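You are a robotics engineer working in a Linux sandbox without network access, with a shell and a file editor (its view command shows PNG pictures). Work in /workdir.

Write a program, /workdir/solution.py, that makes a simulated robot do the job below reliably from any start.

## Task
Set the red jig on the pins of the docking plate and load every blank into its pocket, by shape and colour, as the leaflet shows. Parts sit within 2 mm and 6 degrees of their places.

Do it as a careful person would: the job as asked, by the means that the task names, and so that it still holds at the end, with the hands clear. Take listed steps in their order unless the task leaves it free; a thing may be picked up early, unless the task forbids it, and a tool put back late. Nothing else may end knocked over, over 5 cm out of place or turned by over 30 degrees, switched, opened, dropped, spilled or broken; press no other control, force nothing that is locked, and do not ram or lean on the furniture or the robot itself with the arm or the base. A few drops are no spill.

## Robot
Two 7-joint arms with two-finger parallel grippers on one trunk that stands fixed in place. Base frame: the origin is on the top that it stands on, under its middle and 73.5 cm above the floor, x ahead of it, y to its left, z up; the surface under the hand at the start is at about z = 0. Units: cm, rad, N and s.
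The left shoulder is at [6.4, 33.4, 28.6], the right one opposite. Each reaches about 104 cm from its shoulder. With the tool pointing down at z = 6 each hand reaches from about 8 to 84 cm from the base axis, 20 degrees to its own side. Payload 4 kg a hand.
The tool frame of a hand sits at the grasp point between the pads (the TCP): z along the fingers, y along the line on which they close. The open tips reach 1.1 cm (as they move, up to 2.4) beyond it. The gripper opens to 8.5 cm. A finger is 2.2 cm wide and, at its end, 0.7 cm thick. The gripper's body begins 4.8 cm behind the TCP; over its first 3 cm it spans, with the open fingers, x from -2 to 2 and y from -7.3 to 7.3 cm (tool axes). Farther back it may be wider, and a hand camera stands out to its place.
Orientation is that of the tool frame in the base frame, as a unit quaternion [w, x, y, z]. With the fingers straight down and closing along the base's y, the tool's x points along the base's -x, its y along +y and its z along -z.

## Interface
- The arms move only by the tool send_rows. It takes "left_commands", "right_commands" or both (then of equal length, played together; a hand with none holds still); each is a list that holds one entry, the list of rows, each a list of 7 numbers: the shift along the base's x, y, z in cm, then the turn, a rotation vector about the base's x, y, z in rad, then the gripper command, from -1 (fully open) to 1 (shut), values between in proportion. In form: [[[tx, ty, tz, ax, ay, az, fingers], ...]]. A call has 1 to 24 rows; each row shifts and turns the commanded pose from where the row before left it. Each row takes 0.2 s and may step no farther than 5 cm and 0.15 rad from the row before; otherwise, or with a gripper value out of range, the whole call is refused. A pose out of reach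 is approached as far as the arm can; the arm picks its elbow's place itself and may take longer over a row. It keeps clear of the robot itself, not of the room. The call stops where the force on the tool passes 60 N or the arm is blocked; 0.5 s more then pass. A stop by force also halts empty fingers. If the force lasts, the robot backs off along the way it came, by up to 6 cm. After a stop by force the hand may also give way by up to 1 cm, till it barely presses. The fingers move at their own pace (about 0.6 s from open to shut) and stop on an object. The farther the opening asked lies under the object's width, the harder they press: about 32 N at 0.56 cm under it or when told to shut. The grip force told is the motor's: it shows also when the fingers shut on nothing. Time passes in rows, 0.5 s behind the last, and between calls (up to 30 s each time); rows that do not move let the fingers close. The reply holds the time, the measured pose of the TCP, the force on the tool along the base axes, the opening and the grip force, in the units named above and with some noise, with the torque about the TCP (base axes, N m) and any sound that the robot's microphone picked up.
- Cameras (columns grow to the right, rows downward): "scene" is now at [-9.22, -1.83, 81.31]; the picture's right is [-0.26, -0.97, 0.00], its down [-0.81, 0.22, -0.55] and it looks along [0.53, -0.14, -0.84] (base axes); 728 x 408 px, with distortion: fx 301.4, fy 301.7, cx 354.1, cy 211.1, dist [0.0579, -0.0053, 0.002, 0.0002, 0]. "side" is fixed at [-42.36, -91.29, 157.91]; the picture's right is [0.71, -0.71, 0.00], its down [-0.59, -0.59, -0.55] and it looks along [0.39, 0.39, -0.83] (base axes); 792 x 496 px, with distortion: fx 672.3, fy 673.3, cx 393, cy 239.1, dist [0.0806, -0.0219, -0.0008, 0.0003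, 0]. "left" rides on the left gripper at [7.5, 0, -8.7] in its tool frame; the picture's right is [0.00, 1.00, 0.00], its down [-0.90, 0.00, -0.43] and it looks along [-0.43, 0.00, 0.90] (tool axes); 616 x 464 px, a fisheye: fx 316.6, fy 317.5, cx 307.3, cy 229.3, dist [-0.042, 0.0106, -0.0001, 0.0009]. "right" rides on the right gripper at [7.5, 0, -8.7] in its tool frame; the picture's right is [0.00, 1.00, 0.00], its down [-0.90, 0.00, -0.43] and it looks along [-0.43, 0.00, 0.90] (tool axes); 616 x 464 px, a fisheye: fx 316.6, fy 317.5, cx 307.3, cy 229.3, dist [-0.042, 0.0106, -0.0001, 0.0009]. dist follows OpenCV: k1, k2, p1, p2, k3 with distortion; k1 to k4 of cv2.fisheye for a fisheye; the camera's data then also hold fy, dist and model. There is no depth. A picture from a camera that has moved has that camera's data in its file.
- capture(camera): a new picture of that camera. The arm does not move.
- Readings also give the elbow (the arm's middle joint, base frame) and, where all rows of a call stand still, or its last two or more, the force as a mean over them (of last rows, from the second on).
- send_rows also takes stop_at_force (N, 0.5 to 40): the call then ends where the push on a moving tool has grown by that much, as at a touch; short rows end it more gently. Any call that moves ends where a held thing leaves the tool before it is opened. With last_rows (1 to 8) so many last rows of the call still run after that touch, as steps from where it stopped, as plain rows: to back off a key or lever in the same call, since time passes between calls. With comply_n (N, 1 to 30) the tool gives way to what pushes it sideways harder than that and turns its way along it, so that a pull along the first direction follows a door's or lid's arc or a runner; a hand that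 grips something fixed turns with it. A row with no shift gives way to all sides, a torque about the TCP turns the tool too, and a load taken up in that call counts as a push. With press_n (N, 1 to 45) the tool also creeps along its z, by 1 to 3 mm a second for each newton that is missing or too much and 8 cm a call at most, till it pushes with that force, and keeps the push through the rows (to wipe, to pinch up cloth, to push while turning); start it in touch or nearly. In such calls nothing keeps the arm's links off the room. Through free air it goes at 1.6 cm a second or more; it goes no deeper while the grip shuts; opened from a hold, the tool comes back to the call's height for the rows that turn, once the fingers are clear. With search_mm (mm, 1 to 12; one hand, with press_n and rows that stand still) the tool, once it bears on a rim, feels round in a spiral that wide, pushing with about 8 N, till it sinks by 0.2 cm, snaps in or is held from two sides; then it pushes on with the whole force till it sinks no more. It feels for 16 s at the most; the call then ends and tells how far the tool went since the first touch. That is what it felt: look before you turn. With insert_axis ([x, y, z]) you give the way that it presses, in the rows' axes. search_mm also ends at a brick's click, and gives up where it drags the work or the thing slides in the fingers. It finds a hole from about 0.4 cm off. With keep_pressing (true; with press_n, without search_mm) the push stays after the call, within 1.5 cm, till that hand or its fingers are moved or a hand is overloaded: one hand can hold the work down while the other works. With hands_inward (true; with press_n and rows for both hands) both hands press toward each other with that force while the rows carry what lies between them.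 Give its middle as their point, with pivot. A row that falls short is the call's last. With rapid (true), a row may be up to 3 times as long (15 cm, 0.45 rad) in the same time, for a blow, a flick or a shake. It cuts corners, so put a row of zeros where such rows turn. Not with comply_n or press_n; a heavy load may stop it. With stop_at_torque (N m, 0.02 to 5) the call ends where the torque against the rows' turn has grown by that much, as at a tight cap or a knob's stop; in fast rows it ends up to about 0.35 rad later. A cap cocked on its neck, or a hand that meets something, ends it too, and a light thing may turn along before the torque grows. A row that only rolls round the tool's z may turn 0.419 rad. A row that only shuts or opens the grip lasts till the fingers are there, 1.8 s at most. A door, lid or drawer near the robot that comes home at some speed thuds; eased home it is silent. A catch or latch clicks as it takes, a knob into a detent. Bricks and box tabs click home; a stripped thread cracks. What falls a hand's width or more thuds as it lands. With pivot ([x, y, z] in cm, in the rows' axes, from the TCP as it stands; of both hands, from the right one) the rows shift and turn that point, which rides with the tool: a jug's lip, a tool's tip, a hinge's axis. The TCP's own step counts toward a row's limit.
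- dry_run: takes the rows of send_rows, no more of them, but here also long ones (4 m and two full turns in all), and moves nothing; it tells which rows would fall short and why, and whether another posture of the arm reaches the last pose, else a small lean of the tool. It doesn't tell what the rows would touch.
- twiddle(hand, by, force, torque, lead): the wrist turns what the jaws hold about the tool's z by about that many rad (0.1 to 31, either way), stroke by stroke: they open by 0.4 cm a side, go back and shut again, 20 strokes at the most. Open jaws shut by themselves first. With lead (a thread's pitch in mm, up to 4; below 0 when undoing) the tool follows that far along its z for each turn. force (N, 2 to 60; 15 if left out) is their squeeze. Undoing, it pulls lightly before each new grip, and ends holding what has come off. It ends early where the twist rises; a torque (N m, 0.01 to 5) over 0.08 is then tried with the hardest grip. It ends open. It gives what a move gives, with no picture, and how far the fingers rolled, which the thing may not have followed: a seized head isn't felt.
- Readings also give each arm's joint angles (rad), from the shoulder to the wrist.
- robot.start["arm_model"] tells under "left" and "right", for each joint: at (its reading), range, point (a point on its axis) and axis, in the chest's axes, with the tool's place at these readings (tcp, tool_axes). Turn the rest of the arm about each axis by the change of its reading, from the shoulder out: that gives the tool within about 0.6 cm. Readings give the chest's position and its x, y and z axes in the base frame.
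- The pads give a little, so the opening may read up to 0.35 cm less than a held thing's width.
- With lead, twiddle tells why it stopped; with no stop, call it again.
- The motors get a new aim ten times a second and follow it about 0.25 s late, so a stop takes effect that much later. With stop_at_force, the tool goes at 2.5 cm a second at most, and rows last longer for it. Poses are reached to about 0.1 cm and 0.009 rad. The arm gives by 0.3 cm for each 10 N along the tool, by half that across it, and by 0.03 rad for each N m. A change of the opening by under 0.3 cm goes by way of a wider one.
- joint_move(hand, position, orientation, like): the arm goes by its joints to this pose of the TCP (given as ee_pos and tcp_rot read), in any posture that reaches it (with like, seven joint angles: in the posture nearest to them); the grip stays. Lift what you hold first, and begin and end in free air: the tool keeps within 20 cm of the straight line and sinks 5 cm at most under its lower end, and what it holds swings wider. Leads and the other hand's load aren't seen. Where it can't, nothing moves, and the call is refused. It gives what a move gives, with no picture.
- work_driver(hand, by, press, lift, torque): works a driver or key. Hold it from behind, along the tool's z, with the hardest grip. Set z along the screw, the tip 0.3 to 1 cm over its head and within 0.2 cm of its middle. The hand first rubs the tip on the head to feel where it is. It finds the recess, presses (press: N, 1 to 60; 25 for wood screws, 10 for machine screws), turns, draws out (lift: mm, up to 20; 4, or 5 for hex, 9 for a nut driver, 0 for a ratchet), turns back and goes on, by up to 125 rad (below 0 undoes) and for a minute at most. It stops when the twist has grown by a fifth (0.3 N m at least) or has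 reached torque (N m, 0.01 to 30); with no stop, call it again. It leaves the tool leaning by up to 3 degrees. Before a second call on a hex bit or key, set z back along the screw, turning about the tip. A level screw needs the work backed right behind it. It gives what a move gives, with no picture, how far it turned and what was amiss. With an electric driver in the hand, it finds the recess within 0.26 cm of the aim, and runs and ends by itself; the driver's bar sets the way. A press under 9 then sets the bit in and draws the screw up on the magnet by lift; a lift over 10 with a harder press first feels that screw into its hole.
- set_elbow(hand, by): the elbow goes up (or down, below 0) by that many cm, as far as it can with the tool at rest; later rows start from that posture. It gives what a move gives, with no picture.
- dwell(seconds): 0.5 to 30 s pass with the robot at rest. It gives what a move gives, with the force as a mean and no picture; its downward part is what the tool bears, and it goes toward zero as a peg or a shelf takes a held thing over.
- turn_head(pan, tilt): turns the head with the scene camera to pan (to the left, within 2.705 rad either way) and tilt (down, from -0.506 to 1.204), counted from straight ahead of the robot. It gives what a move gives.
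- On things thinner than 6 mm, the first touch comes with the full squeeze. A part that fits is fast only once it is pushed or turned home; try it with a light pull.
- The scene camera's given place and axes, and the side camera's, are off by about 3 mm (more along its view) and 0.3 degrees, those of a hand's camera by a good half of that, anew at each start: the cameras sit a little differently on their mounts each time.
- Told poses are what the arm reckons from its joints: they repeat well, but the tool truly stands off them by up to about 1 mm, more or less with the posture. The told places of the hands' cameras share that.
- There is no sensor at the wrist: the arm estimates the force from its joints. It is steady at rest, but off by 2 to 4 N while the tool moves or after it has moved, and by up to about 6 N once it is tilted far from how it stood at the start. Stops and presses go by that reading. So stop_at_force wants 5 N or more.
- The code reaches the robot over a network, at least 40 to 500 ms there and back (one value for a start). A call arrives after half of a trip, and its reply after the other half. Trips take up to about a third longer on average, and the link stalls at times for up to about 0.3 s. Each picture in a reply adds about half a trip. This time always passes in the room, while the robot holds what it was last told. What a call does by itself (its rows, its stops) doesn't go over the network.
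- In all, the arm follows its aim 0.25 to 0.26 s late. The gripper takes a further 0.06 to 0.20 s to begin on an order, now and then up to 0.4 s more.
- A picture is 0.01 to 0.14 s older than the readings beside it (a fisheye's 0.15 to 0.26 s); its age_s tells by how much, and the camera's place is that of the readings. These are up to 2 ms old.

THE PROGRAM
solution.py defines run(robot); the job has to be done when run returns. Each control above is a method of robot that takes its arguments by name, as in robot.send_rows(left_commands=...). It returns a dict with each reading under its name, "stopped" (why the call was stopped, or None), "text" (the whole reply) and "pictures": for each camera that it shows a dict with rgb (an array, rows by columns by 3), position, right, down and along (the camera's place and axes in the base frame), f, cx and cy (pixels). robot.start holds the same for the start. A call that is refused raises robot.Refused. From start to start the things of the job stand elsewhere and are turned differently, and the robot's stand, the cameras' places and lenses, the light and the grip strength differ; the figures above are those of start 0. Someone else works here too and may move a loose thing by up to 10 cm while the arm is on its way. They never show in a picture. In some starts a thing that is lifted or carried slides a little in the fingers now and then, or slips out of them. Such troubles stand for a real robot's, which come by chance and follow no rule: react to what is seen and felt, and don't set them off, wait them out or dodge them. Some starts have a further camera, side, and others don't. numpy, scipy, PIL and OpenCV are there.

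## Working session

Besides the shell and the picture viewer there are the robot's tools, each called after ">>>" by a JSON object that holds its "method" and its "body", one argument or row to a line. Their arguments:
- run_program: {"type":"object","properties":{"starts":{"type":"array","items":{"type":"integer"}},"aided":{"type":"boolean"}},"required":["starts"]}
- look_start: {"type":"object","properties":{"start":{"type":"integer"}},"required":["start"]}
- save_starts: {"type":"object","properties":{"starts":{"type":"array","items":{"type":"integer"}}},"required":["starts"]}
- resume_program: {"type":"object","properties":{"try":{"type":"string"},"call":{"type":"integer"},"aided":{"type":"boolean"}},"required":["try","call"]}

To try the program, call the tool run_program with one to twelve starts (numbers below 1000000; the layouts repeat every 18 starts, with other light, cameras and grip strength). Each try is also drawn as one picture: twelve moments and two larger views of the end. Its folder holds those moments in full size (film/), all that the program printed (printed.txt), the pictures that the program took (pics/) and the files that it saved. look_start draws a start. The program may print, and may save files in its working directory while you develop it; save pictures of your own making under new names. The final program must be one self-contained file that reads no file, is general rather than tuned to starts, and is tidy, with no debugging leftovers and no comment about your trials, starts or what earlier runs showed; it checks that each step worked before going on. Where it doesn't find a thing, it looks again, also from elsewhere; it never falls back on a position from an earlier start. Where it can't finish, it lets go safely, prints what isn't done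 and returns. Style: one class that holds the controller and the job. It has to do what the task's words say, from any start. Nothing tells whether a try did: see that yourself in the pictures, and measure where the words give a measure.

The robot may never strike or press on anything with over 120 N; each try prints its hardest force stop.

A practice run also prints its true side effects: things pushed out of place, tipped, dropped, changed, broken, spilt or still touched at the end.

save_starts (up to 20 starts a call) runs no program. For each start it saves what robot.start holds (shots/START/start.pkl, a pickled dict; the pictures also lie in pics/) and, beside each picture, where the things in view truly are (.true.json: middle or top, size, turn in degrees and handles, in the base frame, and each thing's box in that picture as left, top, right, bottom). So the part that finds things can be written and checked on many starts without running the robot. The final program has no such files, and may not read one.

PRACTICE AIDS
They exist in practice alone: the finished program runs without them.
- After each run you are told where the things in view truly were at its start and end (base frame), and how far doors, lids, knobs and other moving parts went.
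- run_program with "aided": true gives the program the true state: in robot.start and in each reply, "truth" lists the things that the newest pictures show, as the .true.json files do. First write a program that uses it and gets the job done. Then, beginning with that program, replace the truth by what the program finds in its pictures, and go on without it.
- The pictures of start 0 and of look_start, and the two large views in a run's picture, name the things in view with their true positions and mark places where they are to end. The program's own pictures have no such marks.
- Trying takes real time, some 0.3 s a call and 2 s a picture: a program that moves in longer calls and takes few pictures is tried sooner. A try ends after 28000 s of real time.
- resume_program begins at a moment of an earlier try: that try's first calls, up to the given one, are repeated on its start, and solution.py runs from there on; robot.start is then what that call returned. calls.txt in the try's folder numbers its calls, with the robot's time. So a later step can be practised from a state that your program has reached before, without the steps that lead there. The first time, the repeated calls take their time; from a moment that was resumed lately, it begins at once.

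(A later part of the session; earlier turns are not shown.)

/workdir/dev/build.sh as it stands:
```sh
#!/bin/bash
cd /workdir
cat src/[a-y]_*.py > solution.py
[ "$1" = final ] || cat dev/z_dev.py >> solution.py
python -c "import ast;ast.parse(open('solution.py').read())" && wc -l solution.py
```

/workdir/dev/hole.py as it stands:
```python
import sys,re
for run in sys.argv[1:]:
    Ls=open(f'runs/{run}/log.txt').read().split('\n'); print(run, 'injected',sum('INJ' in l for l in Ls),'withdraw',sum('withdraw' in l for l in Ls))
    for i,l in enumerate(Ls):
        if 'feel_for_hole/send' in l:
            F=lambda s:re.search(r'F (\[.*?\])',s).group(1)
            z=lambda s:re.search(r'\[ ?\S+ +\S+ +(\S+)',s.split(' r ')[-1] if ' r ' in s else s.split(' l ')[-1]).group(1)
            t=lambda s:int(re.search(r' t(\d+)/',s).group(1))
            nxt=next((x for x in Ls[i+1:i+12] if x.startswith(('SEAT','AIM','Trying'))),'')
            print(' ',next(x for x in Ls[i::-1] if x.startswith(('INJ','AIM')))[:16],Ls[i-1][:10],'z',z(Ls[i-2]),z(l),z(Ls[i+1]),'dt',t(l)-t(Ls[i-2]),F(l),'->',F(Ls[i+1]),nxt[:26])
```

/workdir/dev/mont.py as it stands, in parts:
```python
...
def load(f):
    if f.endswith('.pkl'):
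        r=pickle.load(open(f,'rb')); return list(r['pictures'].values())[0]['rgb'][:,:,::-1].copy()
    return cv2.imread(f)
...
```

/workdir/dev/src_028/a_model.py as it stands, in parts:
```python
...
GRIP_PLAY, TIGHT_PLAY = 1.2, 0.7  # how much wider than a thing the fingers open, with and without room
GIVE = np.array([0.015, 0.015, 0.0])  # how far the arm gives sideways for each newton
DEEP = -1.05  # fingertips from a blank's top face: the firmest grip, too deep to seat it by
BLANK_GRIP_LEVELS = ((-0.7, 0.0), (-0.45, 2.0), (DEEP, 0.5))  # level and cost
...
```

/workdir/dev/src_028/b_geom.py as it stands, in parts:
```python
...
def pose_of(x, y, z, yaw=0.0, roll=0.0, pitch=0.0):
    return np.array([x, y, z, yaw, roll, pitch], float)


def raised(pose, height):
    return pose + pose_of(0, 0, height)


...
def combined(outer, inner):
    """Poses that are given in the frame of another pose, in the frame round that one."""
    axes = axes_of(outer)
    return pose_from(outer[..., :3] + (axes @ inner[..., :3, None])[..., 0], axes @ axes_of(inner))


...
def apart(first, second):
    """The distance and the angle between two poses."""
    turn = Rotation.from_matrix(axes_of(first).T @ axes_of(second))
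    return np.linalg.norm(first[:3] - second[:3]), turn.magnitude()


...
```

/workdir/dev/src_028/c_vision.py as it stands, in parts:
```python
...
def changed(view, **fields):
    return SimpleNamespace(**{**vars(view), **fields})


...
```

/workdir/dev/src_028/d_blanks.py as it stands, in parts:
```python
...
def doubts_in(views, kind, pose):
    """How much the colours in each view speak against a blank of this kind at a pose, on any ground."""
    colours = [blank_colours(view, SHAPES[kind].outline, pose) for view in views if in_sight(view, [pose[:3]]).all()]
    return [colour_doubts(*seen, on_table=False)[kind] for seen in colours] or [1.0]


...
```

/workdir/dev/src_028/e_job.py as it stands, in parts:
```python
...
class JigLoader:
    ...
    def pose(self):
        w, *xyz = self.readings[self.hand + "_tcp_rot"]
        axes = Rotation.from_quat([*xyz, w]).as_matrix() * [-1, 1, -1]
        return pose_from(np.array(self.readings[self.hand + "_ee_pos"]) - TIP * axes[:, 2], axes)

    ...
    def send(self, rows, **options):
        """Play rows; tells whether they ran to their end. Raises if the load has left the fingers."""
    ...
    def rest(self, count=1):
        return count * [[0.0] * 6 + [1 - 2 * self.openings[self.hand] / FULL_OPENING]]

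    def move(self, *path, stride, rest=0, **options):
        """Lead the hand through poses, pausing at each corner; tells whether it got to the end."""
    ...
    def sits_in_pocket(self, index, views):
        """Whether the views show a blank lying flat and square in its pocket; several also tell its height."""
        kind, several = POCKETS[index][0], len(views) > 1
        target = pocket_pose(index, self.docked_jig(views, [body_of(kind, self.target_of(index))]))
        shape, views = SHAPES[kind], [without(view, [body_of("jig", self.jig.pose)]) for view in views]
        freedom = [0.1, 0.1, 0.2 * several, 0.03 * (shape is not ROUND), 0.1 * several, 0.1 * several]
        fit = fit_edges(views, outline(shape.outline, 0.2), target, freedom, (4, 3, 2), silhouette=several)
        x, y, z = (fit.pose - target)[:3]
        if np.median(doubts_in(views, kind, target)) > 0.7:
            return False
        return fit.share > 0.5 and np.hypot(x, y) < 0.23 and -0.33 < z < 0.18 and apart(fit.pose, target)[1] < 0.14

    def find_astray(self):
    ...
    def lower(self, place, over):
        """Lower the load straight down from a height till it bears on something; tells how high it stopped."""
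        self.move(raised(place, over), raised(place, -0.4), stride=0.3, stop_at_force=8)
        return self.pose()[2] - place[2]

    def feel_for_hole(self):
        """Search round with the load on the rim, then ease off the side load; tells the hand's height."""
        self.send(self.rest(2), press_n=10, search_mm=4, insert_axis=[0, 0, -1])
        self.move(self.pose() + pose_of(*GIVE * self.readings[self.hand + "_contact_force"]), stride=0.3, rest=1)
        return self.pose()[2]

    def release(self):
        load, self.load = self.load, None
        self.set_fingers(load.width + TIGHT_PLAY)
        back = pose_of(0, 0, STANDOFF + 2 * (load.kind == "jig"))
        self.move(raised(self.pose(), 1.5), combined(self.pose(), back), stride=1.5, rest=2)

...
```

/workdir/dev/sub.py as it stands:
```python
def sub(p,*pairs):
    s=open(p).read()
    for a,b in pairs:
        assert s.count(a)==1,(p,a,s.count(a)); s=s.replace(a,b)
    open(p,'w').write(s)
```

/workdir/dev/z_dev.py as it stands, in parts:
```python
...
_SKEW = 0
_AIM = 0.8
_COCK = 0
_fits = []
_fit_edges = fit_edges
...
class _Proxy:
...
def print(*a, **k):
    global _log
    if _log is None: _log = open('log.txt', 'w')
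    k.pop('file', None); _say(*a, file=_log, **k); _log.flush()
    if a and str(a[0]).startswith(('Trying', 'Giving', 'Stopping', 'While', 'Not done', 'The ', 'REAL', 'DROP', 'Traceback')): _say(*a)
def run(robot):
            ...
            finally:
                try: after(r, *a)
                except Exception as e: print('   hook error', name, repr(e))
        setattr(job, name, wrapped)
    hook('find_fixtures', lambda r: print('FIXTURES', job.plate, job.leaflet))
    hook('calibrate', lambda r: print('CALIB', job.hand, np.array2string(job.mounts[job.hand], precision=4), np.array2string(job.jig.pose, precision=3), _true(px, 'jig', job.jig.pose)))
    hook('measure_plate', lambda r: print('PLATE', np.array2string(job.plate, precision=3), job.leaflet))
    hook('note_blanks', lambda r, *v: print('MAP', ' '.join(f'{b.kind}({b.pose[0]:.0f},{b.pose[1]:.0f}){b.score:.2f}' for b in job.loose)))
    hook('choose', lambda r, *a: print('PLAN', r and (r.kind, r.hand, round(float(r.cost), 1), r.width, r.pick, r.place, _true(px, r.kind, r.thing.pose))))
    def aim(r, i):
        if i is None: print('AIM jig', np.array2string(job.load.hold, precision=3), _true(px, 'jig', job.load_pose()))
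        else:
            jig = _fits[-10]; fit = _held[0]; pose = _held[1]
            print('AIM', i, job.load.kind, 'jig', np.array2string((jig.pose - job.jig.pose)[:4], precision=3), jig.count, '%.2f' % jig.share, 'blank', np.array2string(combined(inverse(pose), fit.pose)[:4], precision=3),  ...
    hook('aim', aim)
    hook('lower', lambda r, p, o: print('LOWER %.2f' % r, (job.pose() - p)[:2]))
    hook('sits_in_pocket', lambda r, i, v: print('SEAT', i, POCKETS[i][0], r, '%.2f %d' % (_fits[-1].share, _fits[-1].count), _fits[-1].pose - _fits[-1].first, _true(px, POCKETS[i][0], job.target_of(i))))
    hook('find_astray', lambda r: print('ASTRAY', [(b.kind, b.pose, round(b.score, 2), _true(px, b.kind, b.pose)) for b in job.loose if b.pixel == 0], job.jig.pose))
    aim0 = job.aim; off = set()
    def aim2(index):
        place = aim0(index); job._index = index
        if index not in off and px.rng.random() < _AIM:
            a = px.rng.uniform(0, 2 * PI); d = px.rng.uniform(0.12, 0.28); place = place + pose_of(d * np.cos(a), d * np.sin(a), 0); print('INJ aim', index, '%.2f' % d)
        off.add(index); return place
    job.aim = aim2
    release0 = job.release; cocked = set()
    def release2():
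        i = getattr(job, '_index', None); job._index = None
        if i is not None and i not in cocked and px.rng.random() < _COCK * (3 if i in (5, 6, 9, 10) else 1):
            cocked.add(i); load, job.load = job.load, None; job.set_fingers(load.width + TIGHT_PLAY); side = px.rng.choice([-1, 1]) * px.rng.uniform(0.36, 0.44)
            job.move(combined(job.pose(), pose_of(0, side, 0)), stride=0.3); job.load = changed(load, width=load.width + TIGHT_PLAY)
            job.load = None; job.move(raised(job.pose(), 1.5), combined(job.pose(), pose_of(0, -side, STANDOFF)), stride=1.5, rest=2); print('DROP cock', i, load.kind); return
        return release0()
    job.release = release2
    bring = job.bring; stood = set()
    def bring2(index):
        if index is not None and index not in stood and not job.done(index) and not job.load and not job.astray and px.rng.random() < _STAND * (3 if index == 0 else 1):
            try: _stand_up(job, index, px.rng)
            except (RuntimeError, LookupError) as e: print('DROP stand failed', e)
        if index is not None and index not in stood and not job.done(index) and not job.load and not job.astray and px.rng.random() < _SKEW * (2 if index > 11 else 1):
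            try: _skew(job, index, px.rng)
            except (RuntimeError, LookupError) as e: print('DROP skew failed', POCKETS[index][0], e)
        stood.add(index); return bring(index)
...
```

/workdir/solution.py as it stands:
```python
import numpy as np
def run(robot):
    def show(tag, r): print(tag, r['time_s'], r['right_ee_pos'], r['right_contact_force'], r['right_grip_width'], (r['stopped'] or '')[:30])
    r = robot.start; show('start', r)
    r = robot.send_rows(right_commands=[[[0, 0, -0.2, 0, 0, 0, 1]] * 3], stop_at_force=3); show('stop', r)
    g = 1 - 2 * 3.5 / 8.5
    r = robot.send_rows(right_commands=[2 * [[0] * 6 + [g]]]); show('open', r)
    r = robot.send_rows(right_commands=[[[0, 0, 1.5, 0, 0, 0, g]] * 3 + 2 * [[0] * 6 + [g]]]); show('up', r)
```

>>> {"method": "resume_program", "body": {
  "try": "028_start6011",
  "call": 122
}}

```text
start 6011: the program ran to its end; ended at 271 s after 3 calls; force stops 0; side effects: none; picture: runs/033_start6011/film.png
truly, at the start (base frame, cm): red jig middle [29.6, 35.3, 1.7], turned 171.0 degrees; white name blank middle [42.0, -39.3, 0.7], turned 176.0 degrees; white name blank middle [13.4, -8.9, 0.7], turned 77.0 degrees; white name blank middle [60.0, -21.9, 0.7], turned -15.0 degrees; white name blank middle [48.2, -23.0, 0.7], turned -175.0 degrees; blue hexagon blank middle [48.5, -17.1, 0.7], turned -78.0 degrees; yellow hexagon blank middle [37.9, -27.6, 0.7], turned -51.0 degrees; yellow hexagon blank middle [15.1, -15.7, 0.7], turned -38.0 degrees; blue hexagon blank middle [53.9, -16.6, 0.7], turned 30.0 degrees; gold round blank middle [31.1, -22.6, 0.7], turned -64.0 degrees; black round blank middle [9.7, -25.2, 0.7], turned 52.0 degrees; gold round blank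 middle [31.9, -16.6, 0.7], turned 88.0 degrees; black round blank middle [22.6, -32.9, 0.7], turned 101.0 degrees; beech shield blank middle [42.0, -19.2, 0.7], turned -130.0 degrees; beech shield blank middle [26.9, -43.8, 0.7], turned 166.0 degrees; beech shield blank middle [35.9, -11.1, 0.7], turned -112.0 degrees
truly, at the end (base frame, cm): red jig middle [36.0, 6.0, 2.5], turned -90.0 degrees; white name blank middle [44.2, 14.7, 1.9], turned -90.0 degrees; white name blank middle [44.2, 3.1, 1.9], turned 90.0 degrees; white name blank middle [44.7, -2.5, 2.4], turned 72.0 degrees; white name blank middle [44.3, 8.9, 1.9], turned -90.0 degrees; blue hexagon blank middle [39.7, 14.7, 1.9], turned 30.0 degrees; yellow hexagon blank middle [37.9, -27.6, 0.7], turned -51.0 degrees; yellow hexagon blank middle [15.1, -15.7, 0.7], turned -38.0 degrees; blue hexagon blank middle [53.9, -16.6, 0.7], turned 30.0 degrees; gold round blank middle [31.1, -22.6, 0.7], turned -64.0 degrees; black round blank middle [9.7, -25.2, 0.7], turned 52.0 degrees; gold round blank middle [31.9, -16.6, 0.7], turned 88.0 degrees; black round blank middle [22.6, -32.9, 0.7], turned 101.0 degrees; beech shield blank middle [42.0, -19.2, 0.7], turned -130.0 degrees; beech shield blank middle [26.9, -43.8, 0.7], turned 166.0 degrees; beech shield blank middle [35.9, -11.1, 0.7], turned -112.0 degrees
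start 266.7 [39.62, 14.87, 4.3] [-11.6, 2.7, 7.7] 2.81 
stop 267.8 [39.6, 14.85, 4.31] [0.4, -0.2, -0.5] 2.81 stopped in row 2 (right hand):
open 269.0 [39.59, 14.86, 4.3] [1.3, 0.7, -0.7] 3.48 
up 270.6 [39.59, 14.88, 8.86] [0.7, -1.0, -1.4] 3.48
```

```bash
cd /workdir && python - <<'E'
import sys; sys.path.insert(0,'dev')
from sub import sub
sub('src/e_job.py',
('''        """Search round with the load on the rim, then ease off the side load; tells the hand's height."""
        self.send(self.rest(2), press_n=10, search_mm=4, insert_axis=[0, 0, -1])
        self.move(self.pose() + pose_of(*GIVE * self.readings[self.hand + "_contact_force"]), stride=0.3, rest=1)
        return self.pose()[2]
''','''        """Search round with the load on the rim; tells the hand's height.

        The last push ends in a stop by force, at which the arm gives up any side load that is left.
        """
        self.send(self.rest(2), press_n=10, search_mm=4, insert_axis=[0, 0, -1])
        self.move(raised(self.pose(), -1.0), stride=0.2, stop_at_force=5)
        return self.pose()[2]
'''),
('''        if np.median(doubts_in(views, kind, target)) > 0.7:
            return False
        return fit.share > 0.5 and np.hypot(x, y) < 0.23 and -0.33 < z < 0.18 and apart(fit.pose, target)[1] < 0.14
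''','''        if fit.share < (0.5 if kind == "black" else 0.7) or np.median(doubts_in(views, kind, target)) > 0.7:
            return False
        return np.hypot(x, y) < 0.23 and -0.33 < z < 0.18 and apart(fit.pose, target)[1] < 0.14
'''))
sub('src/a_model.py',('''GIVE = np.array([0.015, 0.015, 0.0])  # how far the arm gives sideways for each newton
''',''))
sub('dev/z_dev.py',('_AIM = 0.8','_AIM = 0.5'),('_COCK = 0\n','_COCK = 0.15\n'))
E
dev/build.sh
```

```text
1692 solution.py
```

>>> {"method": "run_program", "body": {
  "starts": [6011,6009,6013,6015]
}}

```text
start 6011: the program ran to its end; ended at 554 s after 287 calls; force stops 0; side effects: none; picture: runs/034_start6011/film.png
truly, at the start (base frame, cm): red jig middle [29.6, 35.3, 1.7], turned 171.0 degrees; white name blank middle [42.0, -39.3, 0.7], turned 176.0 degrees; white name blank middle [13.4, -8.9, 0.7], turned 77.0 degrees; white name blank middle [60.0, -21.9, 0.7], turned -15.0 degrees; white name blank middle [48.2, -23.0, 0.7], turned -175.0 degrees; blue hexagon blank middle [48.5, -17.1, 0.7], turned -78.0 degrees; yellow hexagon blank middle [37.9, -27.6, 0.7], turned -51.0 degrees; yellow hexagon blank middle [15.1, -15.7, 0.7], turned -38.0 degrees; blue hexagon blank middle [53.9, -16.6, 0.7], turned 30.0 degrees; gold round blank middle [31.1, -22.6, 0.7], turned -64.0 degrees; black round blank middle [9.7, -25.2, 0.7], turned 52.0 degrees; gold round blank middle [31.9, -16.6, 0.7], turned 88.0 degrees; black round blank middle [22.6, -32.9, 0.7], turned 101.0 degrees; beech shield blank middle [42.0, -19.2, 0.7], turned -130.0 degrees; beech shield blank middle [26.9, -43.8, 0.7], turned 166.0 degrees; beech shield blank middle [35.9, -11.1, 0.7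], turned -112.0 degrees
truly, at the end (base frame, cm): red jig middle [36.0, 6.0, 2.5], turned -90.0 degrees; white name blank middle [44.2, 14.8, 1.9], turned -90.0 degrees; white name blank middle [44.2, -2.7, 1.9], turned 90.0 degrees; white name blank middle [44.2, 3.1, 1.9], turned 90.0 degrees; white name blank middle [44.2, 8.9, 1.9], turned -90.0 degrees; blue hexagon blank middle [39.6, 14.7, 1.9], turned 30.0 degrees; yellow hexagon blank middle [39.6, 8.9, 1.9], turned -29.0 degrees; yellow hexagon blank middle [39.7, 3.1, 1.9], turned 90.0 degrees; blue hexagon blank middle [39.6, -2.7, 1.9], turned 30.0 degrees; gold round blank middle [32.4, 3.1, 1.9], turned -31.0 degrees; black round blank middle [32.4, -2.7, 1.9], turned -8.0 degrees; gold round blank middle [32.4, 14.7, 1.9], turned 119.0 degrees; black round blank middle [32.4, 8.9, 1.9], turned 37.0 degrees; beech shield blank middle [27.9, 8.8, 1.9], turned -89.0 degrees; beech shield blank middle [27.9, 14.8, 1.9], turned 90.0 degrees; beech shield blank middle [27.8, 3.0, 1.9], turned -90.0 degrees
Trying again: the black piece slipped out of the fingers.
DROP cock 10 gold
The jig is docked and loaded.
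REAL 1257 s, calls 287, cpu 39, mem 182 MB

start 6009: the program ran to its end; ended at 467 s after 269 calls; force stops 0; side effects: none; picture: runs/034_start6009/film.png
truly, at the start (base frame, cm): red jig middle [31.9, 26.7, 1.7], turned -77.0 degrees; white name blank middle [38.1, -58.1, 0.7], turned 95.0 degrees; white name blank middle [19.2, -20.8, 0.7], turned -10.0 degrees; white name blank middle [53.0, -39.0, 0.7], turned -11.0 degrees; white name blank middle [34.0, -44.0, 0.7], turned -5.0 degrees; blue hexagon blank middle [44.6, -33.6, 0.7], turned 86.0 degrees; yellow hexagon blank middle [29.5, -54.1, 0.7], turned -50.0 degrees; yellow hexagon blank middle [23.5, -44.6, 0.7], turned -172.0 degrees; blue hexagon blank middle [50.2, -46.7, 0.7], turned 21.0 degrees; gold round blank middle [22.5, -37.2, 0.7], turned 76.0 degrees; black round blank middle [6.5, -49.4, 0.7], turned 104.0 degrees; gold round blank middle [29.5, -30.1, 0.7], turned -66.0 degrees; black round blank middle [31.8, -37.8, 0.7], turned -92.0 degrees; beech shield blank middle [45.2, -40.1, 0.7], turned -121.0 degrees; beech shield blank middle [29.1, -59.9, 0.7], turned -74.0 degrees; beech shield blank middle [37.5, -37.0, 0.7], turned -69.0 degrees
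truly, at the end (base frame, cm): red jig middle [36.0, -14.0, 2.5], turned -90.0 degrees; white name blank middle [44.2, -5.3, 1.9], turned -90.0 degrees; white name blank middle [44.1, -16.9, 1.9], turned 90.0 degrees; white name blank middle [44.1, -22.6, 1.9], turned 90.0 degrees; white name blank middle [44.1, -11.1, 1.9], turned -90.0 degrees; blue hexagon blank middle [39.5, -22.7, 1.9], turned 30.0 degrees; yellow hexagon blank middle [39.5, -11.1, 1.9], turned -90.0 degrees; yellow hexagon blank middle [39.6, -16.9, 1.9], turned 30.0 degrees; blue hexagon blank middle [39.5, -5.3, 1.9], turned 90.0 degrees; gold round blank middle [32.4, -16.9, 1.9], turned 108.0 degrees; black round blank middle [32.3, -22.7, 1.9], turned -166.0 degrees; gold round blank middle [32.4, -5.3, 1.9], turned 23.0 degrees; black round blank middle [32.3, -11.1, 1.9], turned -62.0 degrees; beech shield blank middle [27.8, -11.1, 1.9], turned -90.0 degrees; beech shield blank middle [27.8, -5.1, 1.9], turned 90.0 degrees; beech shield blank middle [27.8, -17.0, 1.9], turned -90.0 degrees
Trying again: the grip on the white piece missed.
DROP cock 4 blue
DROP cock 9 black
DROP cock 10 gold
The jig is docked and loaded.
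REAL 857 s, calls 269, cpu 30, mem 200 MB

start 6013: the program ran to its end; ended at 544 s after 285 calls; force stops 0; side effects: none; picture: runs/034_start6013/film.png
truly, at the start (base frame, cm): red jig middle [30.9, 37.0, 1.7], turned 41.0 degrees; white name blank middle [53.2, -31.1, 0.7], turned -4.0 degrees; white name blank middle [19.9, 5.4, 0.7], turned -179.0 degrees; white name blank middle [46.5, -18.2, 0.7], turned 37.0 degrees; white name blank middle [40.6, -29.4, 0.7], turned -105.0 degrees; blue hexagon blank middle [44.1, -9.7, 0.7], turned 114.0 degrees; yellow hexagon blank middle [38.9, -36.5, 0.7], turned -48.0 degrees; yellow hexagon blank middle [16.6, -11.6, 0.7], turned 129.0 degrees; blue hexagon blank middle [46.2, -28.5, 0.7], turned -52.0 degrees; gold round blank middle [31.3, -21.8, 0.7], turned -85.0 degrees; black round blank middle [25.2, -20.9, 0.7], turned -128.0 degrees; gold round blank middle [22.2, -11.3, 0.7], turned 77.0 degrees; black round blank middle [33.2, -27.3, 0.7], turned -136.0 degrees; beech shield blank middle [40.7, -21.3, 0.7], turned -74.0 degrees; beech shield blank middle [26.5, -35.3, 0.7], turned -2.0 degrees; beech shield blank middle [30.8, -15.1, 0.7], turned 58.0 degrees
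truly, at the end (base frame, cm): red jig middle [36.0, 6.0, 2.5], turned -90.0 degrees; white name blank middle [44.2, 8.9, 1.9], turned -90.0 degrees; white name blank middle [44.2, 3.1, 1.9], turned 90.0 degrees; white name blank middle [44.2, -2.7, 1.9], turned 90.0 degrees; white name blank middle [44.3, 14.7, 1.9], turned -90.0 degrees; blue hexagon blank middle [39.6, -2.7, 1.9], turned -150.0 degrees; yellow hexagon blank middle [39.6, 8.9, 1.9], turned -90.0 degrees; yellow hexagon blank middle [39.6, 3.2, 1.9], turned 150.0 degrees; blue hexagon blank middle [39.6, 14.7, 1.9], turned 30.0 degrees; gold round blank middle [32.4, 14.7, 1.9], turned -54.0 degrees; black round blank middle [32.4, -2.6, 1.9], turned -157.0 degrees; gold round blank middle [32.4, 3.1, 1.9], turned 180.0 degrees; black round blank middle [32.4, 8.9, 1.9], turned -101.0 degrees; beech shield blank middle [27.8, 8.9, 1.9], turned -90.0 degrees; beech shield blank middle [27.8, 3.0, 1.9], turned -90.0 degrees; beech shield blank middle [27.9, 14.8, 1.9], turned 90.0 degrees
DROP cock 6 yellow
DROP cock 7 blue
Trying again: the gold piece slipped out of the fingers.
The jig is docked and loaded.
REAL 1171 s, calls 285, cpu 39, mem 182 MB

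start 6015: the program ran to its end; ended at 552 s after 288 calls; force stops 0; side effects: none; picture: runs/034_start6015/film.png
truly, at the start (base frame, cm): red jig middle [36.0, 35.1, 1.7], turned 76.0 degrees; white name blank middle [45.2, -38.8, 0.7], turned 61.0 degrees; white name blank middle [13.2, 1.3, 0.7], turned 47.0 degrees; white name blank middle [51.8, -21.2, 0.7], turned 154.0 degrees; white name blank middle [31.6, -31.6, 0.7], turned -128.0 degrees; blue hexagon blank middle [44.7, -13.6, 0.7], turned 148.0 degrees; yellow hexagon blank middle [34.0, -39.6, 0.7], turned -14.0 degrees; yellow hexagon blank middle [19.9, -16.7, 0.7], turned -124.0 degrees; blue hexagon blank middle [45.5, -22.1, 0.7], turned 47.0 degrees; gold round blank middle [28.1, -19.1, 0.7], turned 92.0 degrees; black round blank middle [25.9, -26.2, 0.7], turned -130.0 degrees; gold round blank middle [21.0, -2.9, 0.7], turned -162.0 degrees; black round blank middle [25.9, -33.4, 0.7], turned -28.0 degrees; beech shield blank middle [33.3, -25.7, 0.7], turned -137.0 degrees; beech shield blank middle [15.3, -33.8, 0.7], turned -61.0 degrees; beech shield blank middle [30.3, -11.8, 0.7], turned -41.0 degrees
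truly, at the end (base frame, cm): red jig middle [36.0, 6.0, 2.5], turned -90.0 degrees; white name blank middle [44.2, 3.0, 1.9], turned 90.0 degrees; white name blank middle [44.1, 8.8, 1.9], turned -90.0 degrees; white name blank middle [44.2, 14.7, 1.9], turned -90.0 degrees; white name blank middle [44.1, -2.7, 1.9], turned 90.0 degrees; blue hexagon blank middle [39.6, -2.7, 1.9], turned 150.0 degrees; yellow hexagon blank middle [39.5, 8.9, 1.9], turned 30.0 degrees; yellow hexagon blank middle [39.6, 3.1, 1.9], turned -30.0 degrees; blue hexagon blank middle [39.6, 14.7, 1.9], turned 90.0 degrees; gold round blank middle [32.3, 3.1, 1.9], turned 122.0 degrees; black round blank middle [32.3, 8.9, 1.9], turned -130.0 degrees; gold round blank middle [32.4, 14.7, 1.9], turned -161.0 degrees; black round blank middle [32.3, -2.7, 1.9], turned 3.0 degrees; beech shield blank middle [27.8, 8.7, 1.9], turned -90.0 degrees; beech shield blank middle [27.7, 3.1, 1.9], turned -90.0 degrees; beech shield blank middle [27.8, 14.8, 1.9], turned 90.0 degrees
DROP cock 1 white
DROP cock 4 blue
DROP cock 5 yellow
The jig is docked and loaded.
REAL 1028 s, calls 288, cpu 46, mem 186 MB
```

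```bash
cd /workdir && python dev/hole.py 034_start6011 034_start6009 034_start6013 034_start6015 | cut -c1-170; python - <<'E'
import sys; sys.path.insert(0,'dev')
from sub import sub
sub('dev/z_dev.py',
("side = px.rng.choice([-1, 1]) * px.rng.uniform(0.36, 0.44)\n            job.move(combined(job.pose(), pose_of(0, side, 0)), stride=0.3); job.load = changed(load, width=load.width + TIGHT_PLAY)\n            job.load = None; job.move(raised(job.pose(), 1.5), combined(job.pose(), pose_of(0, -side, STANDOFF)), stride=1.5, rest=2)",
 "side = px.rng.choice([-1, 1]) * px.rng.uniform(0.8, 1.2)\n            p = combined(job.pose(), pose_of(0, side, 0))\n            job.move(raised(p, -0.1), raised(p, 1.0), combined(job.pose(), pose_of(0, 0, STANDOFF)), stride=1.5, rest=2)"),
('_AIM = 0.5','_AIM = 0'),('_COCK = 0.15\n','_COCK = 0.2\n'))
E
dev/build.sh
```

```text
034_start6011 injected 10 withdraw 0
  INJ aim 0 0.23 LOWER 0.50 z 2.47 1.95 1.95 dt 4 [0.9, -1.2, 0.4] -> [0.6, 0.1, 0.5] SEAT 0 white True 1.00 60 
  INJ aim 3 0.26 LOWER 0.52 z 2.49 1.94 1.94 dt 3 [0.0, -1.5, 0.1] -> [0.0, 0.0, 0.7] SEAT 3 white True 1.00 60 
  INJ aim 8 0.20 LOWER 0.57 z 2.47 1.9 1.9 dt 2 [-0.2, -0.9, -0.4] -> [0.0, -0.3, 0.0] SEAT 8 gold True 1.00 48 [
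  INJ aim 10 0.20 LOWER 0.54 z 2.49 1.95 1.95 dt 17 [-0.6, 0.9, 6.8] -> [0.3, 1.5, 0.0] SEAT 10 gold True 0.96 46 
  INJ aim 11 0.21 LOWER 0.65 z 3.063 2.488 2.488 dt 5 [-1.2, 0.4, 0.1] -> [-0.6, -0.1, -1.5] SEAT 11 black True 0.83 40
  INJ aim 12 0.26 LOWER 0.63 z 2.935 2.335 2.334 dt 5 [-0.4, 0.4, -0.4] -> [-1.2, 0.0, 1.3] SEAT 12 beech True 0.82 45
  INJ aim 13 0.15 LOWER 0.51 z 2.39 1.9 1.9 dt 9 [0.3, 1.0, 0.9] -> [0.3, 1.1, -0.9] SEAT 13 beech True 1.00 55
  AIM 14 beech jig LOWER 0.43 z 2.31 1.89 1.89 dt 17 [0.3, -0.1, 7.1] -> [-0.3, 0.4, -0.3] SEAT 14 beech True 1.00 55
034_start6009 injected 7 withdraw 0
  INJ aim 3 0.16 LOWER 0.44 z 2.36 1.9 1.9 dt 9 [-0.9, -0.4, 0.7] -> [-0.7, -0.4, 0.5] SEAT 3 white True 0.95 57 
  AIM 4 blue jig [ LOWER 0.34 z 2.29 1.881 1.881 dt 8 [0.0, -1.1, 0.3] -> [-0.1, -0.9, 0.2] SEAT 4 blue True 1.00 48 [
  INJ aim 12 0.22 LOWER 0.54 z 2.46 1.92 1.92 dt 4 [0.1, -0.9, 3.3] -> [-0.3, -0.6, 2.7] SEAT 12 beech True 0.98 54
034_start6013 injected 6 withdraw 0
  INJ aim 4 0.17 LOWER 0.61 z 2.51 1.91 1.91 dt 7 [0.3, 0.5, 1.1] -> [-0.1, 0.5, 0.9] SEAT 4 blue True 0.96 46 [
  INJ aim 6 0.14 LOWER 0.49 z 2.584 2.107 2.118 dt 17 [-13.0, 3.8, 6.1] -> [-0.8, -0.5, 0.0] SEAT 6 yellow True 1.00 48
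  INJ aim 9 0.26 LOWER 0.49 z 2.36 1.84 1.84 dt 17 [-5.6, 2.4, 6.6] -> [-1.6, -0.6, 0.5] SEAT 9 black True 0.88 42 
  INJ aim 11 0.16 LOWER 0.63 z 2.705 2.115 2.115 dt 8 [-1.5, -1.1, 0.8] -> [-1.3, -0.8, 0.3] SEAT 11 black True 0.88 42
  AIM 12 beech jig LOWER 0.46 z 2.36 1.89 1.89 dt 11 [-0.8, 0.4, 1.8] -> [-0.2, 0.4, 1.5] SEAT 12 beech True 1.00 55
  AIM 13 beech jig LOWER 0.44 z 2.37 1.891 1.891 dt 10 [-0.4, -1.5, 0.9] -> [-0.2, -1.0, 1.1] SEAT 13 beech True 1.00 55
034_start6015 injected 6 withdraw 0
  INJ aim 1 0.24 LOWER 0.58 z 2.55 1.93 1.93 dt 5 [-1.0, 1.3, 2.7] -> [-1.6, 0.2, 1.9] SEAT 1 white True 0.98 59 
  INJ aim 4 0.28 LOWER 0.59 z 2.47 1.89 1.89 dt 6 [-0.3, 2.4, 2.7] -> [0.2, 1.8, 2.9] SEAT 4 blue True 0.96 46 [
  AIM 6 yellow jig LOWER 0.46 z 2.544 2.091 2.101 dt 10 [-0.7, 0.8, 3.7] -> [-0.6, 0.9, 3.1] SEAT 6 yellow True 0.85 41
  INJ aim 10 0.20 LOWER 0.56 z 2.41 1.8 1.8 dt 4 [-0.6, 1.8, 2.6] -> [-0.4, 1.7, 1.2] SEAT 10 gold True 0.96 46 
  INJ aim 11 0.26 LOWER 0.54 z 2.873 2.265 2.265 dt 6 [-1.0, 1.6, 0.4] -> [-0.8, 0.9, 0.5] SEAT 11 black True 0.88 42
  INJ aim 13 0.17 LOWER 0.60 z 2.51 1.86 1.86 dt 6 [-0.4, 1.8, 1.3] -> [-0.5, 1.5, 1.7] SEAT 13 beech True 0.95 52
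  INJ aim 14 0.22 LOWER 0.58 z 3.056 2.492 2.492 dt 4 [-1.2, -1.1, 4.2] -> [-1.3, -0.2, 3.3] SEAT 14 beech True 1.00 55
1692 solution.py
```

>>> {"method": "run_program", "body": {
  "starts": [6011,6009,6014]
}}

```text
start 6011: the program ran to its end; ended at 510 s after 273 calls; force stops 0; side effects: none; picture: runs/035_start6011/film.png
truly, at the start (base frame, cm): red jig middle [29.6, 35.3, 1.7], turned 171.0 degrees; white name blank middle [42.0, -39.3, 0.7], turned 176.0 degrees; white name blank middle [13.4, -8.9, 0.7], turned 77.0 degrees; white name blank middle [60.0, -21.9, 0.7], turned -15.0 degrees; white name blank middle [48.2, -23.0, 0.7], turned -175.0 degrees; blue hexagon blank middle [48.5, -17.1, 0.7], turned -78.0 degrees; yellow hexagon blank middle [37.9, -27.6, 0.7], turned -51.0 degrees; yellow hexagon blank middle [15.1, -15.7, 0.7], turned -38.0 degrees; blue hexagon blank middle [53.9, -16.6, 0.7], turned 30.0 degrees; gold round blank middle [31.1, -22.6, 0.7], turned -64.0 degrees; black round blank middle [9.7, -25.2, 0.7], turned 52.0 degrees; gold round blank middle [31.9, -16.6, 0.7], turned 88.0 degrees; black round blank middle [22.6, -32.9, 0.7], turned 101.0 degrees; beech shield blank middle [42.0, -19.2, 0.7], turned -130.0 degrees; beech shield blank middle [26.9, -43.8, 0.7], turned 166.0 degrees; beech shield blank middle [35.9, -11.1, 0.7], turned -112.0 degrees
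truly, at the end (base frame, cm): red jig middle [36.0, 6.0, 2.5], turned -90.0 degrees; white name blank middle [44.2, 14.7, 1.9], turned -90.0 degrees; white name blank middle [44.2, -2.7, 1.9], turned 90.0 degrees; white name blank middle [44.2, 3.1, 1.9], turned 90.0 degrees; white name blank middle [44.2, 8.9, 1.9], turned -90.0 degrees; blue hexagon blank middle [39.5, 14.7, 1.9], turned 30.0 degrees; yellow hexagon blank middle [39.6, 8.9, 1.9], turned -30.0 degrees; yellow hexagon blank middle [39.6, 3.1, 1.9], turned 30.0 degrees; blue hexagon blank middle [39.6, -2.7, 1.9], turned -30.0 degrees; gold round blank middle [32.4, 3.0, 1.9], turned -36.0 degrees; black round blank middle [32.4, -2.8, 1.9], turned -98.0 degrees; gold round blank middle [32.4, 14.6, 1.9], turned 119.0 degrees; black round blank middle [32.4, 8.9, 1.9], turned 71.0 degrees; beech shield blank middle [27.8, 8.8, 1.9], turned -90.0 degrees; beech shield blank middle [27.8, 14.7, 1.9], turned 91.0 degrees; beech shield blank middle [27.8, 3.0, 1.9], turned -90.0 degrees
DROP cock 5 yellow
DROP cock 6 yellow
Trying again: the black piece slipped out of the fingers.
DROP cock 9 black
DROP cock 10 gold
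The jig is docked and loaded.
REAL 1045 s, calls 273, cpu 41, mem 177 MB

start 6009: the program ran to its end; ended at 441 s after 258 calls; force stops 0; side effects: none; picture: runs/035_start6009/film.png
truly, at the start (base frame, cm): red jig middle [31.9, 26.7, 1.7], turned -77.0 degrees; white name blank middle [38.1, -58.1, 0.7], turned 95.0 degrees; white name blank middle [19.2, -20.8, 0.7], turned -10.0 degrees; white name blank middle [53.0, -39.0, 0.7], turned -11.0 degrees; white name blank middle [34.0, -44.0, 0.7], turned -5.0 degrees; blue hexagon blank middle [44.6, -33.6, 0.7], turned 86.0 degrees; yellow hexagon blank middle [29.5, -54.1, 0.7], turned -50.0 degrees; yellow hexagon blank middle [23.5, -44.6, 0.7], turned -172.0 degrees; blue hexagon blank middle [50.2, -46.7, 0.7], turned 21.0 degrees; gold round blank middle [22.5, -37.2, 0.7], turned 76.0 degrees; black round blank middle [6.5, -49.4, 0.7], turned 104.0 degrees; gold round blank middle [29.5, -30.1, 0.7], turned -66.0 degrees; black round blank middle [31.8, -37.8, 0.7], turned -92.0 degrees; beech shield blank middle [45.2, -40.1, 0.7], turned -121.0 degrees; beech shield blank middle [29.1, -59.9, 0.7], turned -74.0 degrees; beech shield blank middle [37.5, -37.0, 0.7], turned -69.0 degrees
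truly, at the end (base frame, cm): red jig middle [36.0, -14.0, 2.5], turned -90.0 degrees; white name blank middle [44.2, -5.2, 1.9], turned -90.0 degrees; white name blank middle [44.2, -22.7, 1.9], turned 90.0 degrees; white name blank middle [44.2, -16.9, 1.9], turned 90.0 degrees; white name blank middle [44.2, -11.1, 1.9], turned -90.0 degrees; blue hexagon blank middle [39.5, -22.6, 1.9], turned 30.0 degrees; yellow hexagon blank middle [39.6, -11.0, 1.9], turned -90.0 degrees; yellow hexagon blank middle [39.6, -16.8, 1.9], turned 30.0 degrees; blue hexagon blank middle [39.6, -5.2, 1.9], turned 90.0 degrees; gold round blank middle [32.4, -16.8, 1.9], turned 108.0 degrees; black round blank middle [32.4, -22.6, 1.9], turned -166.0 degrees; gold round blank middle [32.4, -5.3, 1.9], turned -7.0 degrees; black round blank middle [32.4, -11.0, 1.9], turned -62.0 degrees; beech shield blank middle [27.8, -11.1, 1.9], turned -90.0 degrees; beech shield blank middle [27.8, -5.2, 1.9], turned 90.0 degrees; beech shield blank middle [27.8, -16.9, 1.9], turned -90.0 degrees
DROP cock 0 white
DROP cock 4 blue
DROP cock 5 yellow
DROP cock 9 black
DROP cock 10 gold
The jig is docked and loaded.
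REAL 861 s, calls 258, cpu 31, mem 202 MB

start 6014: the program ran to its end; ended at 545 s after 297 calls; force stops 0; side effects: none; picture: runs/035_start6014/film.png
truly, at the start (base frame, cm): red jig middle [28.0, 34.8, 1.7], turned -178.0 degrees; white name blank middle [46.3, -40.3, 0.7], turned -100.0 degrees; white name blank middle [21.3, -5.8, 0.7], turned 158.0 degrees; white name blank middle [52.0, -17.8, 0.7], turned -97.0 degrees; white name blank middle [45.9, -29.9, 0.7], turned -115.0 degrees; blue hexagon blank middle [49.4, -9.2, 0.7], turned 137.0 degrees; yellow hexagon blank middle [33.1, -39.5, 0.7], turned 38.0 degrees; yellow hexagon blank middle [18.7, -23.2, 0.7], turned 169.0 degrees; blue hexagon blank middle [63.6, -24.2, 0.7], turned 22.0 degrees; gold round blank middle [28.9, -17.4, 0.7], turned 112.0 degrees; black round blank middle [24.8, -24.0, 0.7], turned -102.0 degrees; gold round blank middle [37.1, -12.7, 0.7], turned 25.0 degrees; black round blank middle [32.6, -25.0, 0.7], turned -55.0 degrees; beech shield blank middle [40.0, -25.7, 0.7], turned -80.0 degrees; beech shield blank middle [15.3, -30.0, 0.7], turned 81.0 degrees; beech shield blank middle [30.7, -11.6, 0.7], turned -39.0 degrees
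truly, at the end (base frame, cm): red jig middle [36.0, 6.0, 2.5], turned -90.0 degrees; white name blank middle [44.2, 3.1, 1.9], turned 90.0 degrees; white name blank middle [44.3, -2.7, 1.9], turned 90.0 degrees; white name blank middle [44.3, 14.7, 1.9], turned -90.0 degrees; white name blank middle [44.2, 8.9, 1.9], turned -90.0 degrees; blue hexagon blank middle [39.7, -2.7, 1.9], turned 30.0 degrees; yellow hexagon blank middle [39.7, 8.9, 1.9], turned 90.0 degrees; yellow hexagon blank middle [39.7, 3.1, 1.9], turned -90.0 degrees; blue hexagon blank middle [39.7, 14.7, 1.9], turned 90.0 degrees; gold round blank middle [32.4, 3.1, 1.9], turned 143.0 degrees; black round blank middle [32.5, -2.7, 1.9], turned -132.0 degrees; gold round blank middle [32.5, 14.7, 1.9], turned 55.0 degrees; black round blank middle [32.5, 8.9, 1.9], turned -27.0 degrees; beech shield blank middle [27.9, 14.7, 1.9], turned 90.0 degrees; beech shield blank middle [27.9, 3.0, 1.9], turned -90.0 degrees; beech shield blank middle [27.9, 8.8, 1.9], turned -90.0 degrees
Trying again: the white piece slipped out of the fingers.
DROP cock 0 white
DROP cock 6 yellow
DROP cock 9 black
DROP cock 10 gold
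DROP cock 11 black
DROP cock 12 beech
The jig is docked and loaded.
REAL 1082 s, calls 297, cpu 60, mem 182 MB
```

```bash
cd /workdir && python - <<'E'
import re
s=open('dev/z_dev.py').read()
a=s.index("    release0 = job.release"); b=s.index("    bring = job.bring")
s=s[:a]+'''    put0 = job.put; cocked = set()
    def put2(i):
        if i is not None and i not in cocked and px.rng.random() < _COCK * (4 if i in (5, 6, 9, 10) else 1):
            cocked.add(i); place = job.aim(i); a = px.rng.uniform(0, 2 * PI); d = px.rng.uniform(0.25, 0.9)
            job.lower(place + pose_of(d * np.cos(a), d * np.sin(a), 0), 0.95); print('DROP cock', i, job.load.kind, '%.2f' % d); return job.release()
        return put0(i)
    job.put = put2
'''+s[b:]
s=s.replace("_COCK = 0.2\n","_COCK = 0.18\n").replace("r.width, r.pick, r.place,","r.width, round(r.opening - r.width, 1), r.pick, r.place,")
open('dev/z_dev.py','w').write(s)
E
dev/build.sh
```

```text
1690 solution.py
```

>>> {"method": "run_program", "body": {
  "starts": [6011,6009,6014]
}}

```text
start 6011: the program ran to its end; ended at 598 s after 299 calls; force stops 0; side effects: none; picture: runs/036_start6011/film.png
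truly, at the start (base frame, cm): red jig middle [29.6, 35.3, 1.7], turned 171.0 degrees; white name blank middle [42.0, -39.3, 0.7], turned 176.0 degrees; white name blank middle [13.4, -8.9, 0.7], turned 77.0 degrees; white name blank middle [60.0, -21.9, 0.7], turned -15.0 degrees; white name blank middle [48.2, -23.0, 0.7], turned -175.0 degrees; blue hexagon blank middle [48.5, -17.1, 0.7], turned -78.0 degrees; yellow hexagon blank middle [37.9, -27.6, 0.7], turned -51.0 degrees; yellow hexagon blank middle [15.1, -15.7, 0.7], turned -38.0 degrees; blue hexagon blank middle [53.9, -16.6, 0.7], turned 30.0 degrees; gold round blank middle [31.1, -22.6, 0.7], turned -64.0 degrees; black round blank middle [9.7, -25.2, 0.7], turned 52.0 degrees; gold round blank middle [31.9, -16.6, 0.7], turned 88.0 degrees; black round blank middle [22.6, -32.9, 0.7], turned 101.0 degrees; beech shield blank middle [42.0, -19.2, 0.7], turned -130.0 degrees; beech shield blank middle [26.9, -43.8, 0.7], turned 166.0 degrees; beech shield blank middle [35.9, -11.1, 0.7], turned -112.0 degrees
truly, at the end (base frame, cm): red jig middle [36.0, 6.0, 2.5], turned -90.0 degrees; white name blank middle [44.3, 14.7, 1.9], turned -90.0 degrees; white name blank middle [44.3, -2.7, 1.9], turned 90.0 degrees; white name blank middle [44.3, 3.1, 1.9], turned 90.0 degrees; white name blank middle [44.3, 8.9, 1.9], turned -90.0 degrees; blue hexagon blank middle [39.7, 14.7, 1.9], turned 30.0 degrees; yellow hexagon blank middle [39.6, 8.9, 1.9], turned -30.0 degrees; yellow hexagon blank middle [39.6, 3.1, 1.9], turned 91.0 degrees; blue hexagon blank middle [39.6, -2.7, 1.9], turned 30.0 degrees; gold round blank middle [32.4, 3.1, 1.9], turned -26.0 degrees; black round blank middle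 [32.4, -2.7, 1.9], turned -9.0 degrees; gold round blank middle [32.4, 14.7, 1.9], turned 119.0 degrees; black round blank middle [32.5, 8.9, 1.9], turned 103.0 degrees; beech shield blank middle [27.8, 8.8, 1.9], turned -90.0 degrees; beech shield blank middle [27.9, 14.8, 1.9], turned 91.0 degrees; beech shield blank middle [27.9, 3.0, 1.9], turned -90.0 degrees
DROP cock 5 yellow 0.50
DROP cock 6 yellow 0.38
DROP cock 9 black 0.59
Trying again: the gold piece slipped out of the fingers.
DROP cock 10 gold 0.32
Trying again: the gold piece doesn't seem to sit right.
DROP cock 11 black 0.57
The jig is docked and loaded.
REAL 1150 s, calls 299, cpu 57, mem 182 MB

start 6009: the program ran to its end; ended at 571 s after 317 calls; force stops 0; side effects: none; picture: runs/036_start6009/film.png
truly, at the start (base frame, cm): red jig middle [31.9, 26.7, 1.7], turned -77.0 degrees; white name blank middle [38.1, -58.1, 0.7], turned 95.0 degrees; white name blank middle [19.2, -20.8, 0.7], turned -10.0 degrees; white name blank middle [53.0, -39.0, 0.7], turned -11.0 degrees; white name blank middle [34.0, -44.0, 0.7], turned -5.0 degrees; blue hexagon blank middle [44.6, -33.6, 0.7], turned 86.0 degrees; yellow hexagon blank middle [29.5, -54.1, 0.7], turned -50.0 degrees; yellow hexagon blank middle [23.5, -44.6, 0.7], turned -172.0 degrees; blue hexagon blank middle [50.2, -46.7, 0.7], turned 21.0 degrees; gold round blank middle [22.5, -37.2, 0.7], turned 76.0 degrees; black round blank middle [6.5, -49.4, 0.7], turned 104.0 degrees; gold round blank middle [29.5, -30.1, 0.7], turned -66.0 degrees; black round blank middle [31.8, -37.8, 0.7], turned -92.0 degrees; beech shield blank middle [45.2, -40.1, 0.7], turned -121.0 degrees; beech shield blank middle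 [29.1, -59.9, 0.7], turned -74.0 degrees; beech shield blank middle [37.5, -37.0, 0.7], turned -69.0 degrees
truly, at the end (base frame, cm): red jig middle [36.0, -14.0, 2.5], turned -90.0 degrees; white name blank middle [44.2, -5.3, 1.9], turned -90.0 degrees; white name blank middle [44.1, -22.7, 1.9], turned 91.0 degrees; white name blank middle [44.1, -11.1, 1.9], turned -90.0 degrees; white name blank middle [44.2, -16.9, 1.9], turned 91.0 degrees; blue hexagon blank middle [39.5, -22.7, 1.9], turned 29.0 degrees; yellow hexagon blank middle [39.5, -11.1, 1.9], turned -90.0 degrees; yellow hexagon blank middle [39.6, -16.9, 1.9], turned 31.0 degrees; blue hexagon blank middle [39.5, -5.3, 1.9], turned 90.0 degrees; gold round blank middle [32.3, -16.9, 1.9], turned 104.0 degrees; black round blank middle [32.4, -22.7, 1.9], turned -166.0 degrees; gold round blank middle [32.4, -5.3, 1.9], turned 24.0 degrees; black round blank middle [32.4, -11.1, 1.9], turned -60.0 degrees; beech shield blank middle [27.7, -11.1, 1.9], turned -90.0 degrees; beech shield blank middle [27.7, -5.2, 1.9], turned 90.0 degrees; beech shield blank middle [27.7, -17.0, 1.9], turned -90.0 degrees
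DROP cock 0 white 0.60
Trying again: the white piece doesn't seem to sit right.
DROP cock 5 yellow 0.55
Trying again: the yellow piece doesn't seem to sit right.
DROP cock 6 yellow 0.39
DROP cock 9 black 0.37
DROP cock 10 gold 0.33
DROP cock 12 beech 0.49
DROP cock 13 beech 0.46
Trying again: the beech piece doesn't seem to sit right.
The jig is docked and loaded.
REAL 975 s, calls 317, cpu 73, mem 188 MB

start 6014: the program ran to its end; ended at 701 s after 379 calls; force stops 0; side effects: none; picture: runs/036_start6014/film.png
truly, at the start (base frame, cm): red jig middle [28.0, 34.8, 1.7], turned -178.0 degrees; white name blank middle [46.3, -40.3, 0.7], turned -100.0 degrees; white name blank middle [21.3, -5.8, 0.7], turned 158.0 degrees; white name blank middle [52.0, -17.8, 0.7], turned -97.0 degrees; white name blank middle [45.9, -29.9, 0.7], turned -115.0 degrees; blue hexagon blank middle [49.4, -9.2, 0.7], turned 137.0 degrees; yellow hexagon blank middle [33.1, -39.5, 0.7], turned 38.0 degrees; yellow hexagon blank middle [18.7, -23.2, 0.7], turned 169.0 degrees; blue hexagon blank middle [63.6, -24.2, 0.7], turned 22.0 degrees; gold round blank middle [28.9, -17.4, 0.7], turned 112.0 degrees; black round blank middle [24.8, -24.0, 0.7], turned -102.0 degrees; gold round blank middle [37.1, -12.7, 0.7], turned 25.0 degrees; black round blank middle [32.6, -25.0, 0.7], turned -55.0 degrees; beech shield blank middle [40.0, -25.7, 0.7], turned -80.0 degrees; beech shield blank middle [15.3, -30.0, 0.7], turned 81.0 degrees; beech shield blank middle [30.7, -11.6, 0.7], turned -39.0 degrees
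truly, at the end (base frame, cm): red jig middle [36.0, 6.0, 2.5], turned -90.0 degrees; white name blank middle [44.2, -2.7, 1.9], turned 90.0 degrees; white name blank middle [44.3, 3.1, 1.9], turned 90.0 degrees; white name blank middle [44.2, 8.9, 1.9], turned -90.0 degrees; white name blank middle [44.3, 14.7, 1.9], turned -90.0 degrees; blue hexagon blank middle [39.6, -2.7, 1.9], turned -150.0 degrees; yellow hexagon blank middle [39.6, 8.9, 1.9], turned 150.0 degrees; yellow hexagon blank middle [39.6, 3.1, 1.9], turned -90.0 degrees; blue hexagon blank middle [39.6, 14.7, 1.9], turned 90.0 degrees; gold round blank middle [32.4, 3.1, 1.9], turned 110.0 degrees; black round blank middle [32.4, -2.7, 1.9], turned -131.0 degrees; gold round blank middle [32.4, 14.6, 1.9], turned 55.0 degrees; black round blank middle [32.4, 8.9, 1.9], turned -25.0 degrees; beech shield blank middle [27.9, 14.8, 1.9], turned 90.0 degrees; beech shield blank middle [27.9, 2.9, 1.9], turned -90.0 degrees; beech shield blank middle [27.8, 8.7, 1.9], turned -89.0 degrees
DROP cock 5 yellow 0.44
Trying again: the yellow piece doesn't seem to sit right.
DROP cock 6 yellow 0.56
Trying again: the yellow piece doesn't seem to sit right.
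DROP cock 9 black 0.88
Trying again: the black piece doesn't seem to sit right.
DROP cock 10 gold 0.44
Trying again: the gold piece doesn't seem to sit right.
Trying again: the black piece slipped out of the fingers.
The jig is docked and loaded.
REAL 1267 s, calls 379, cpu 78, mem 178 MB
```

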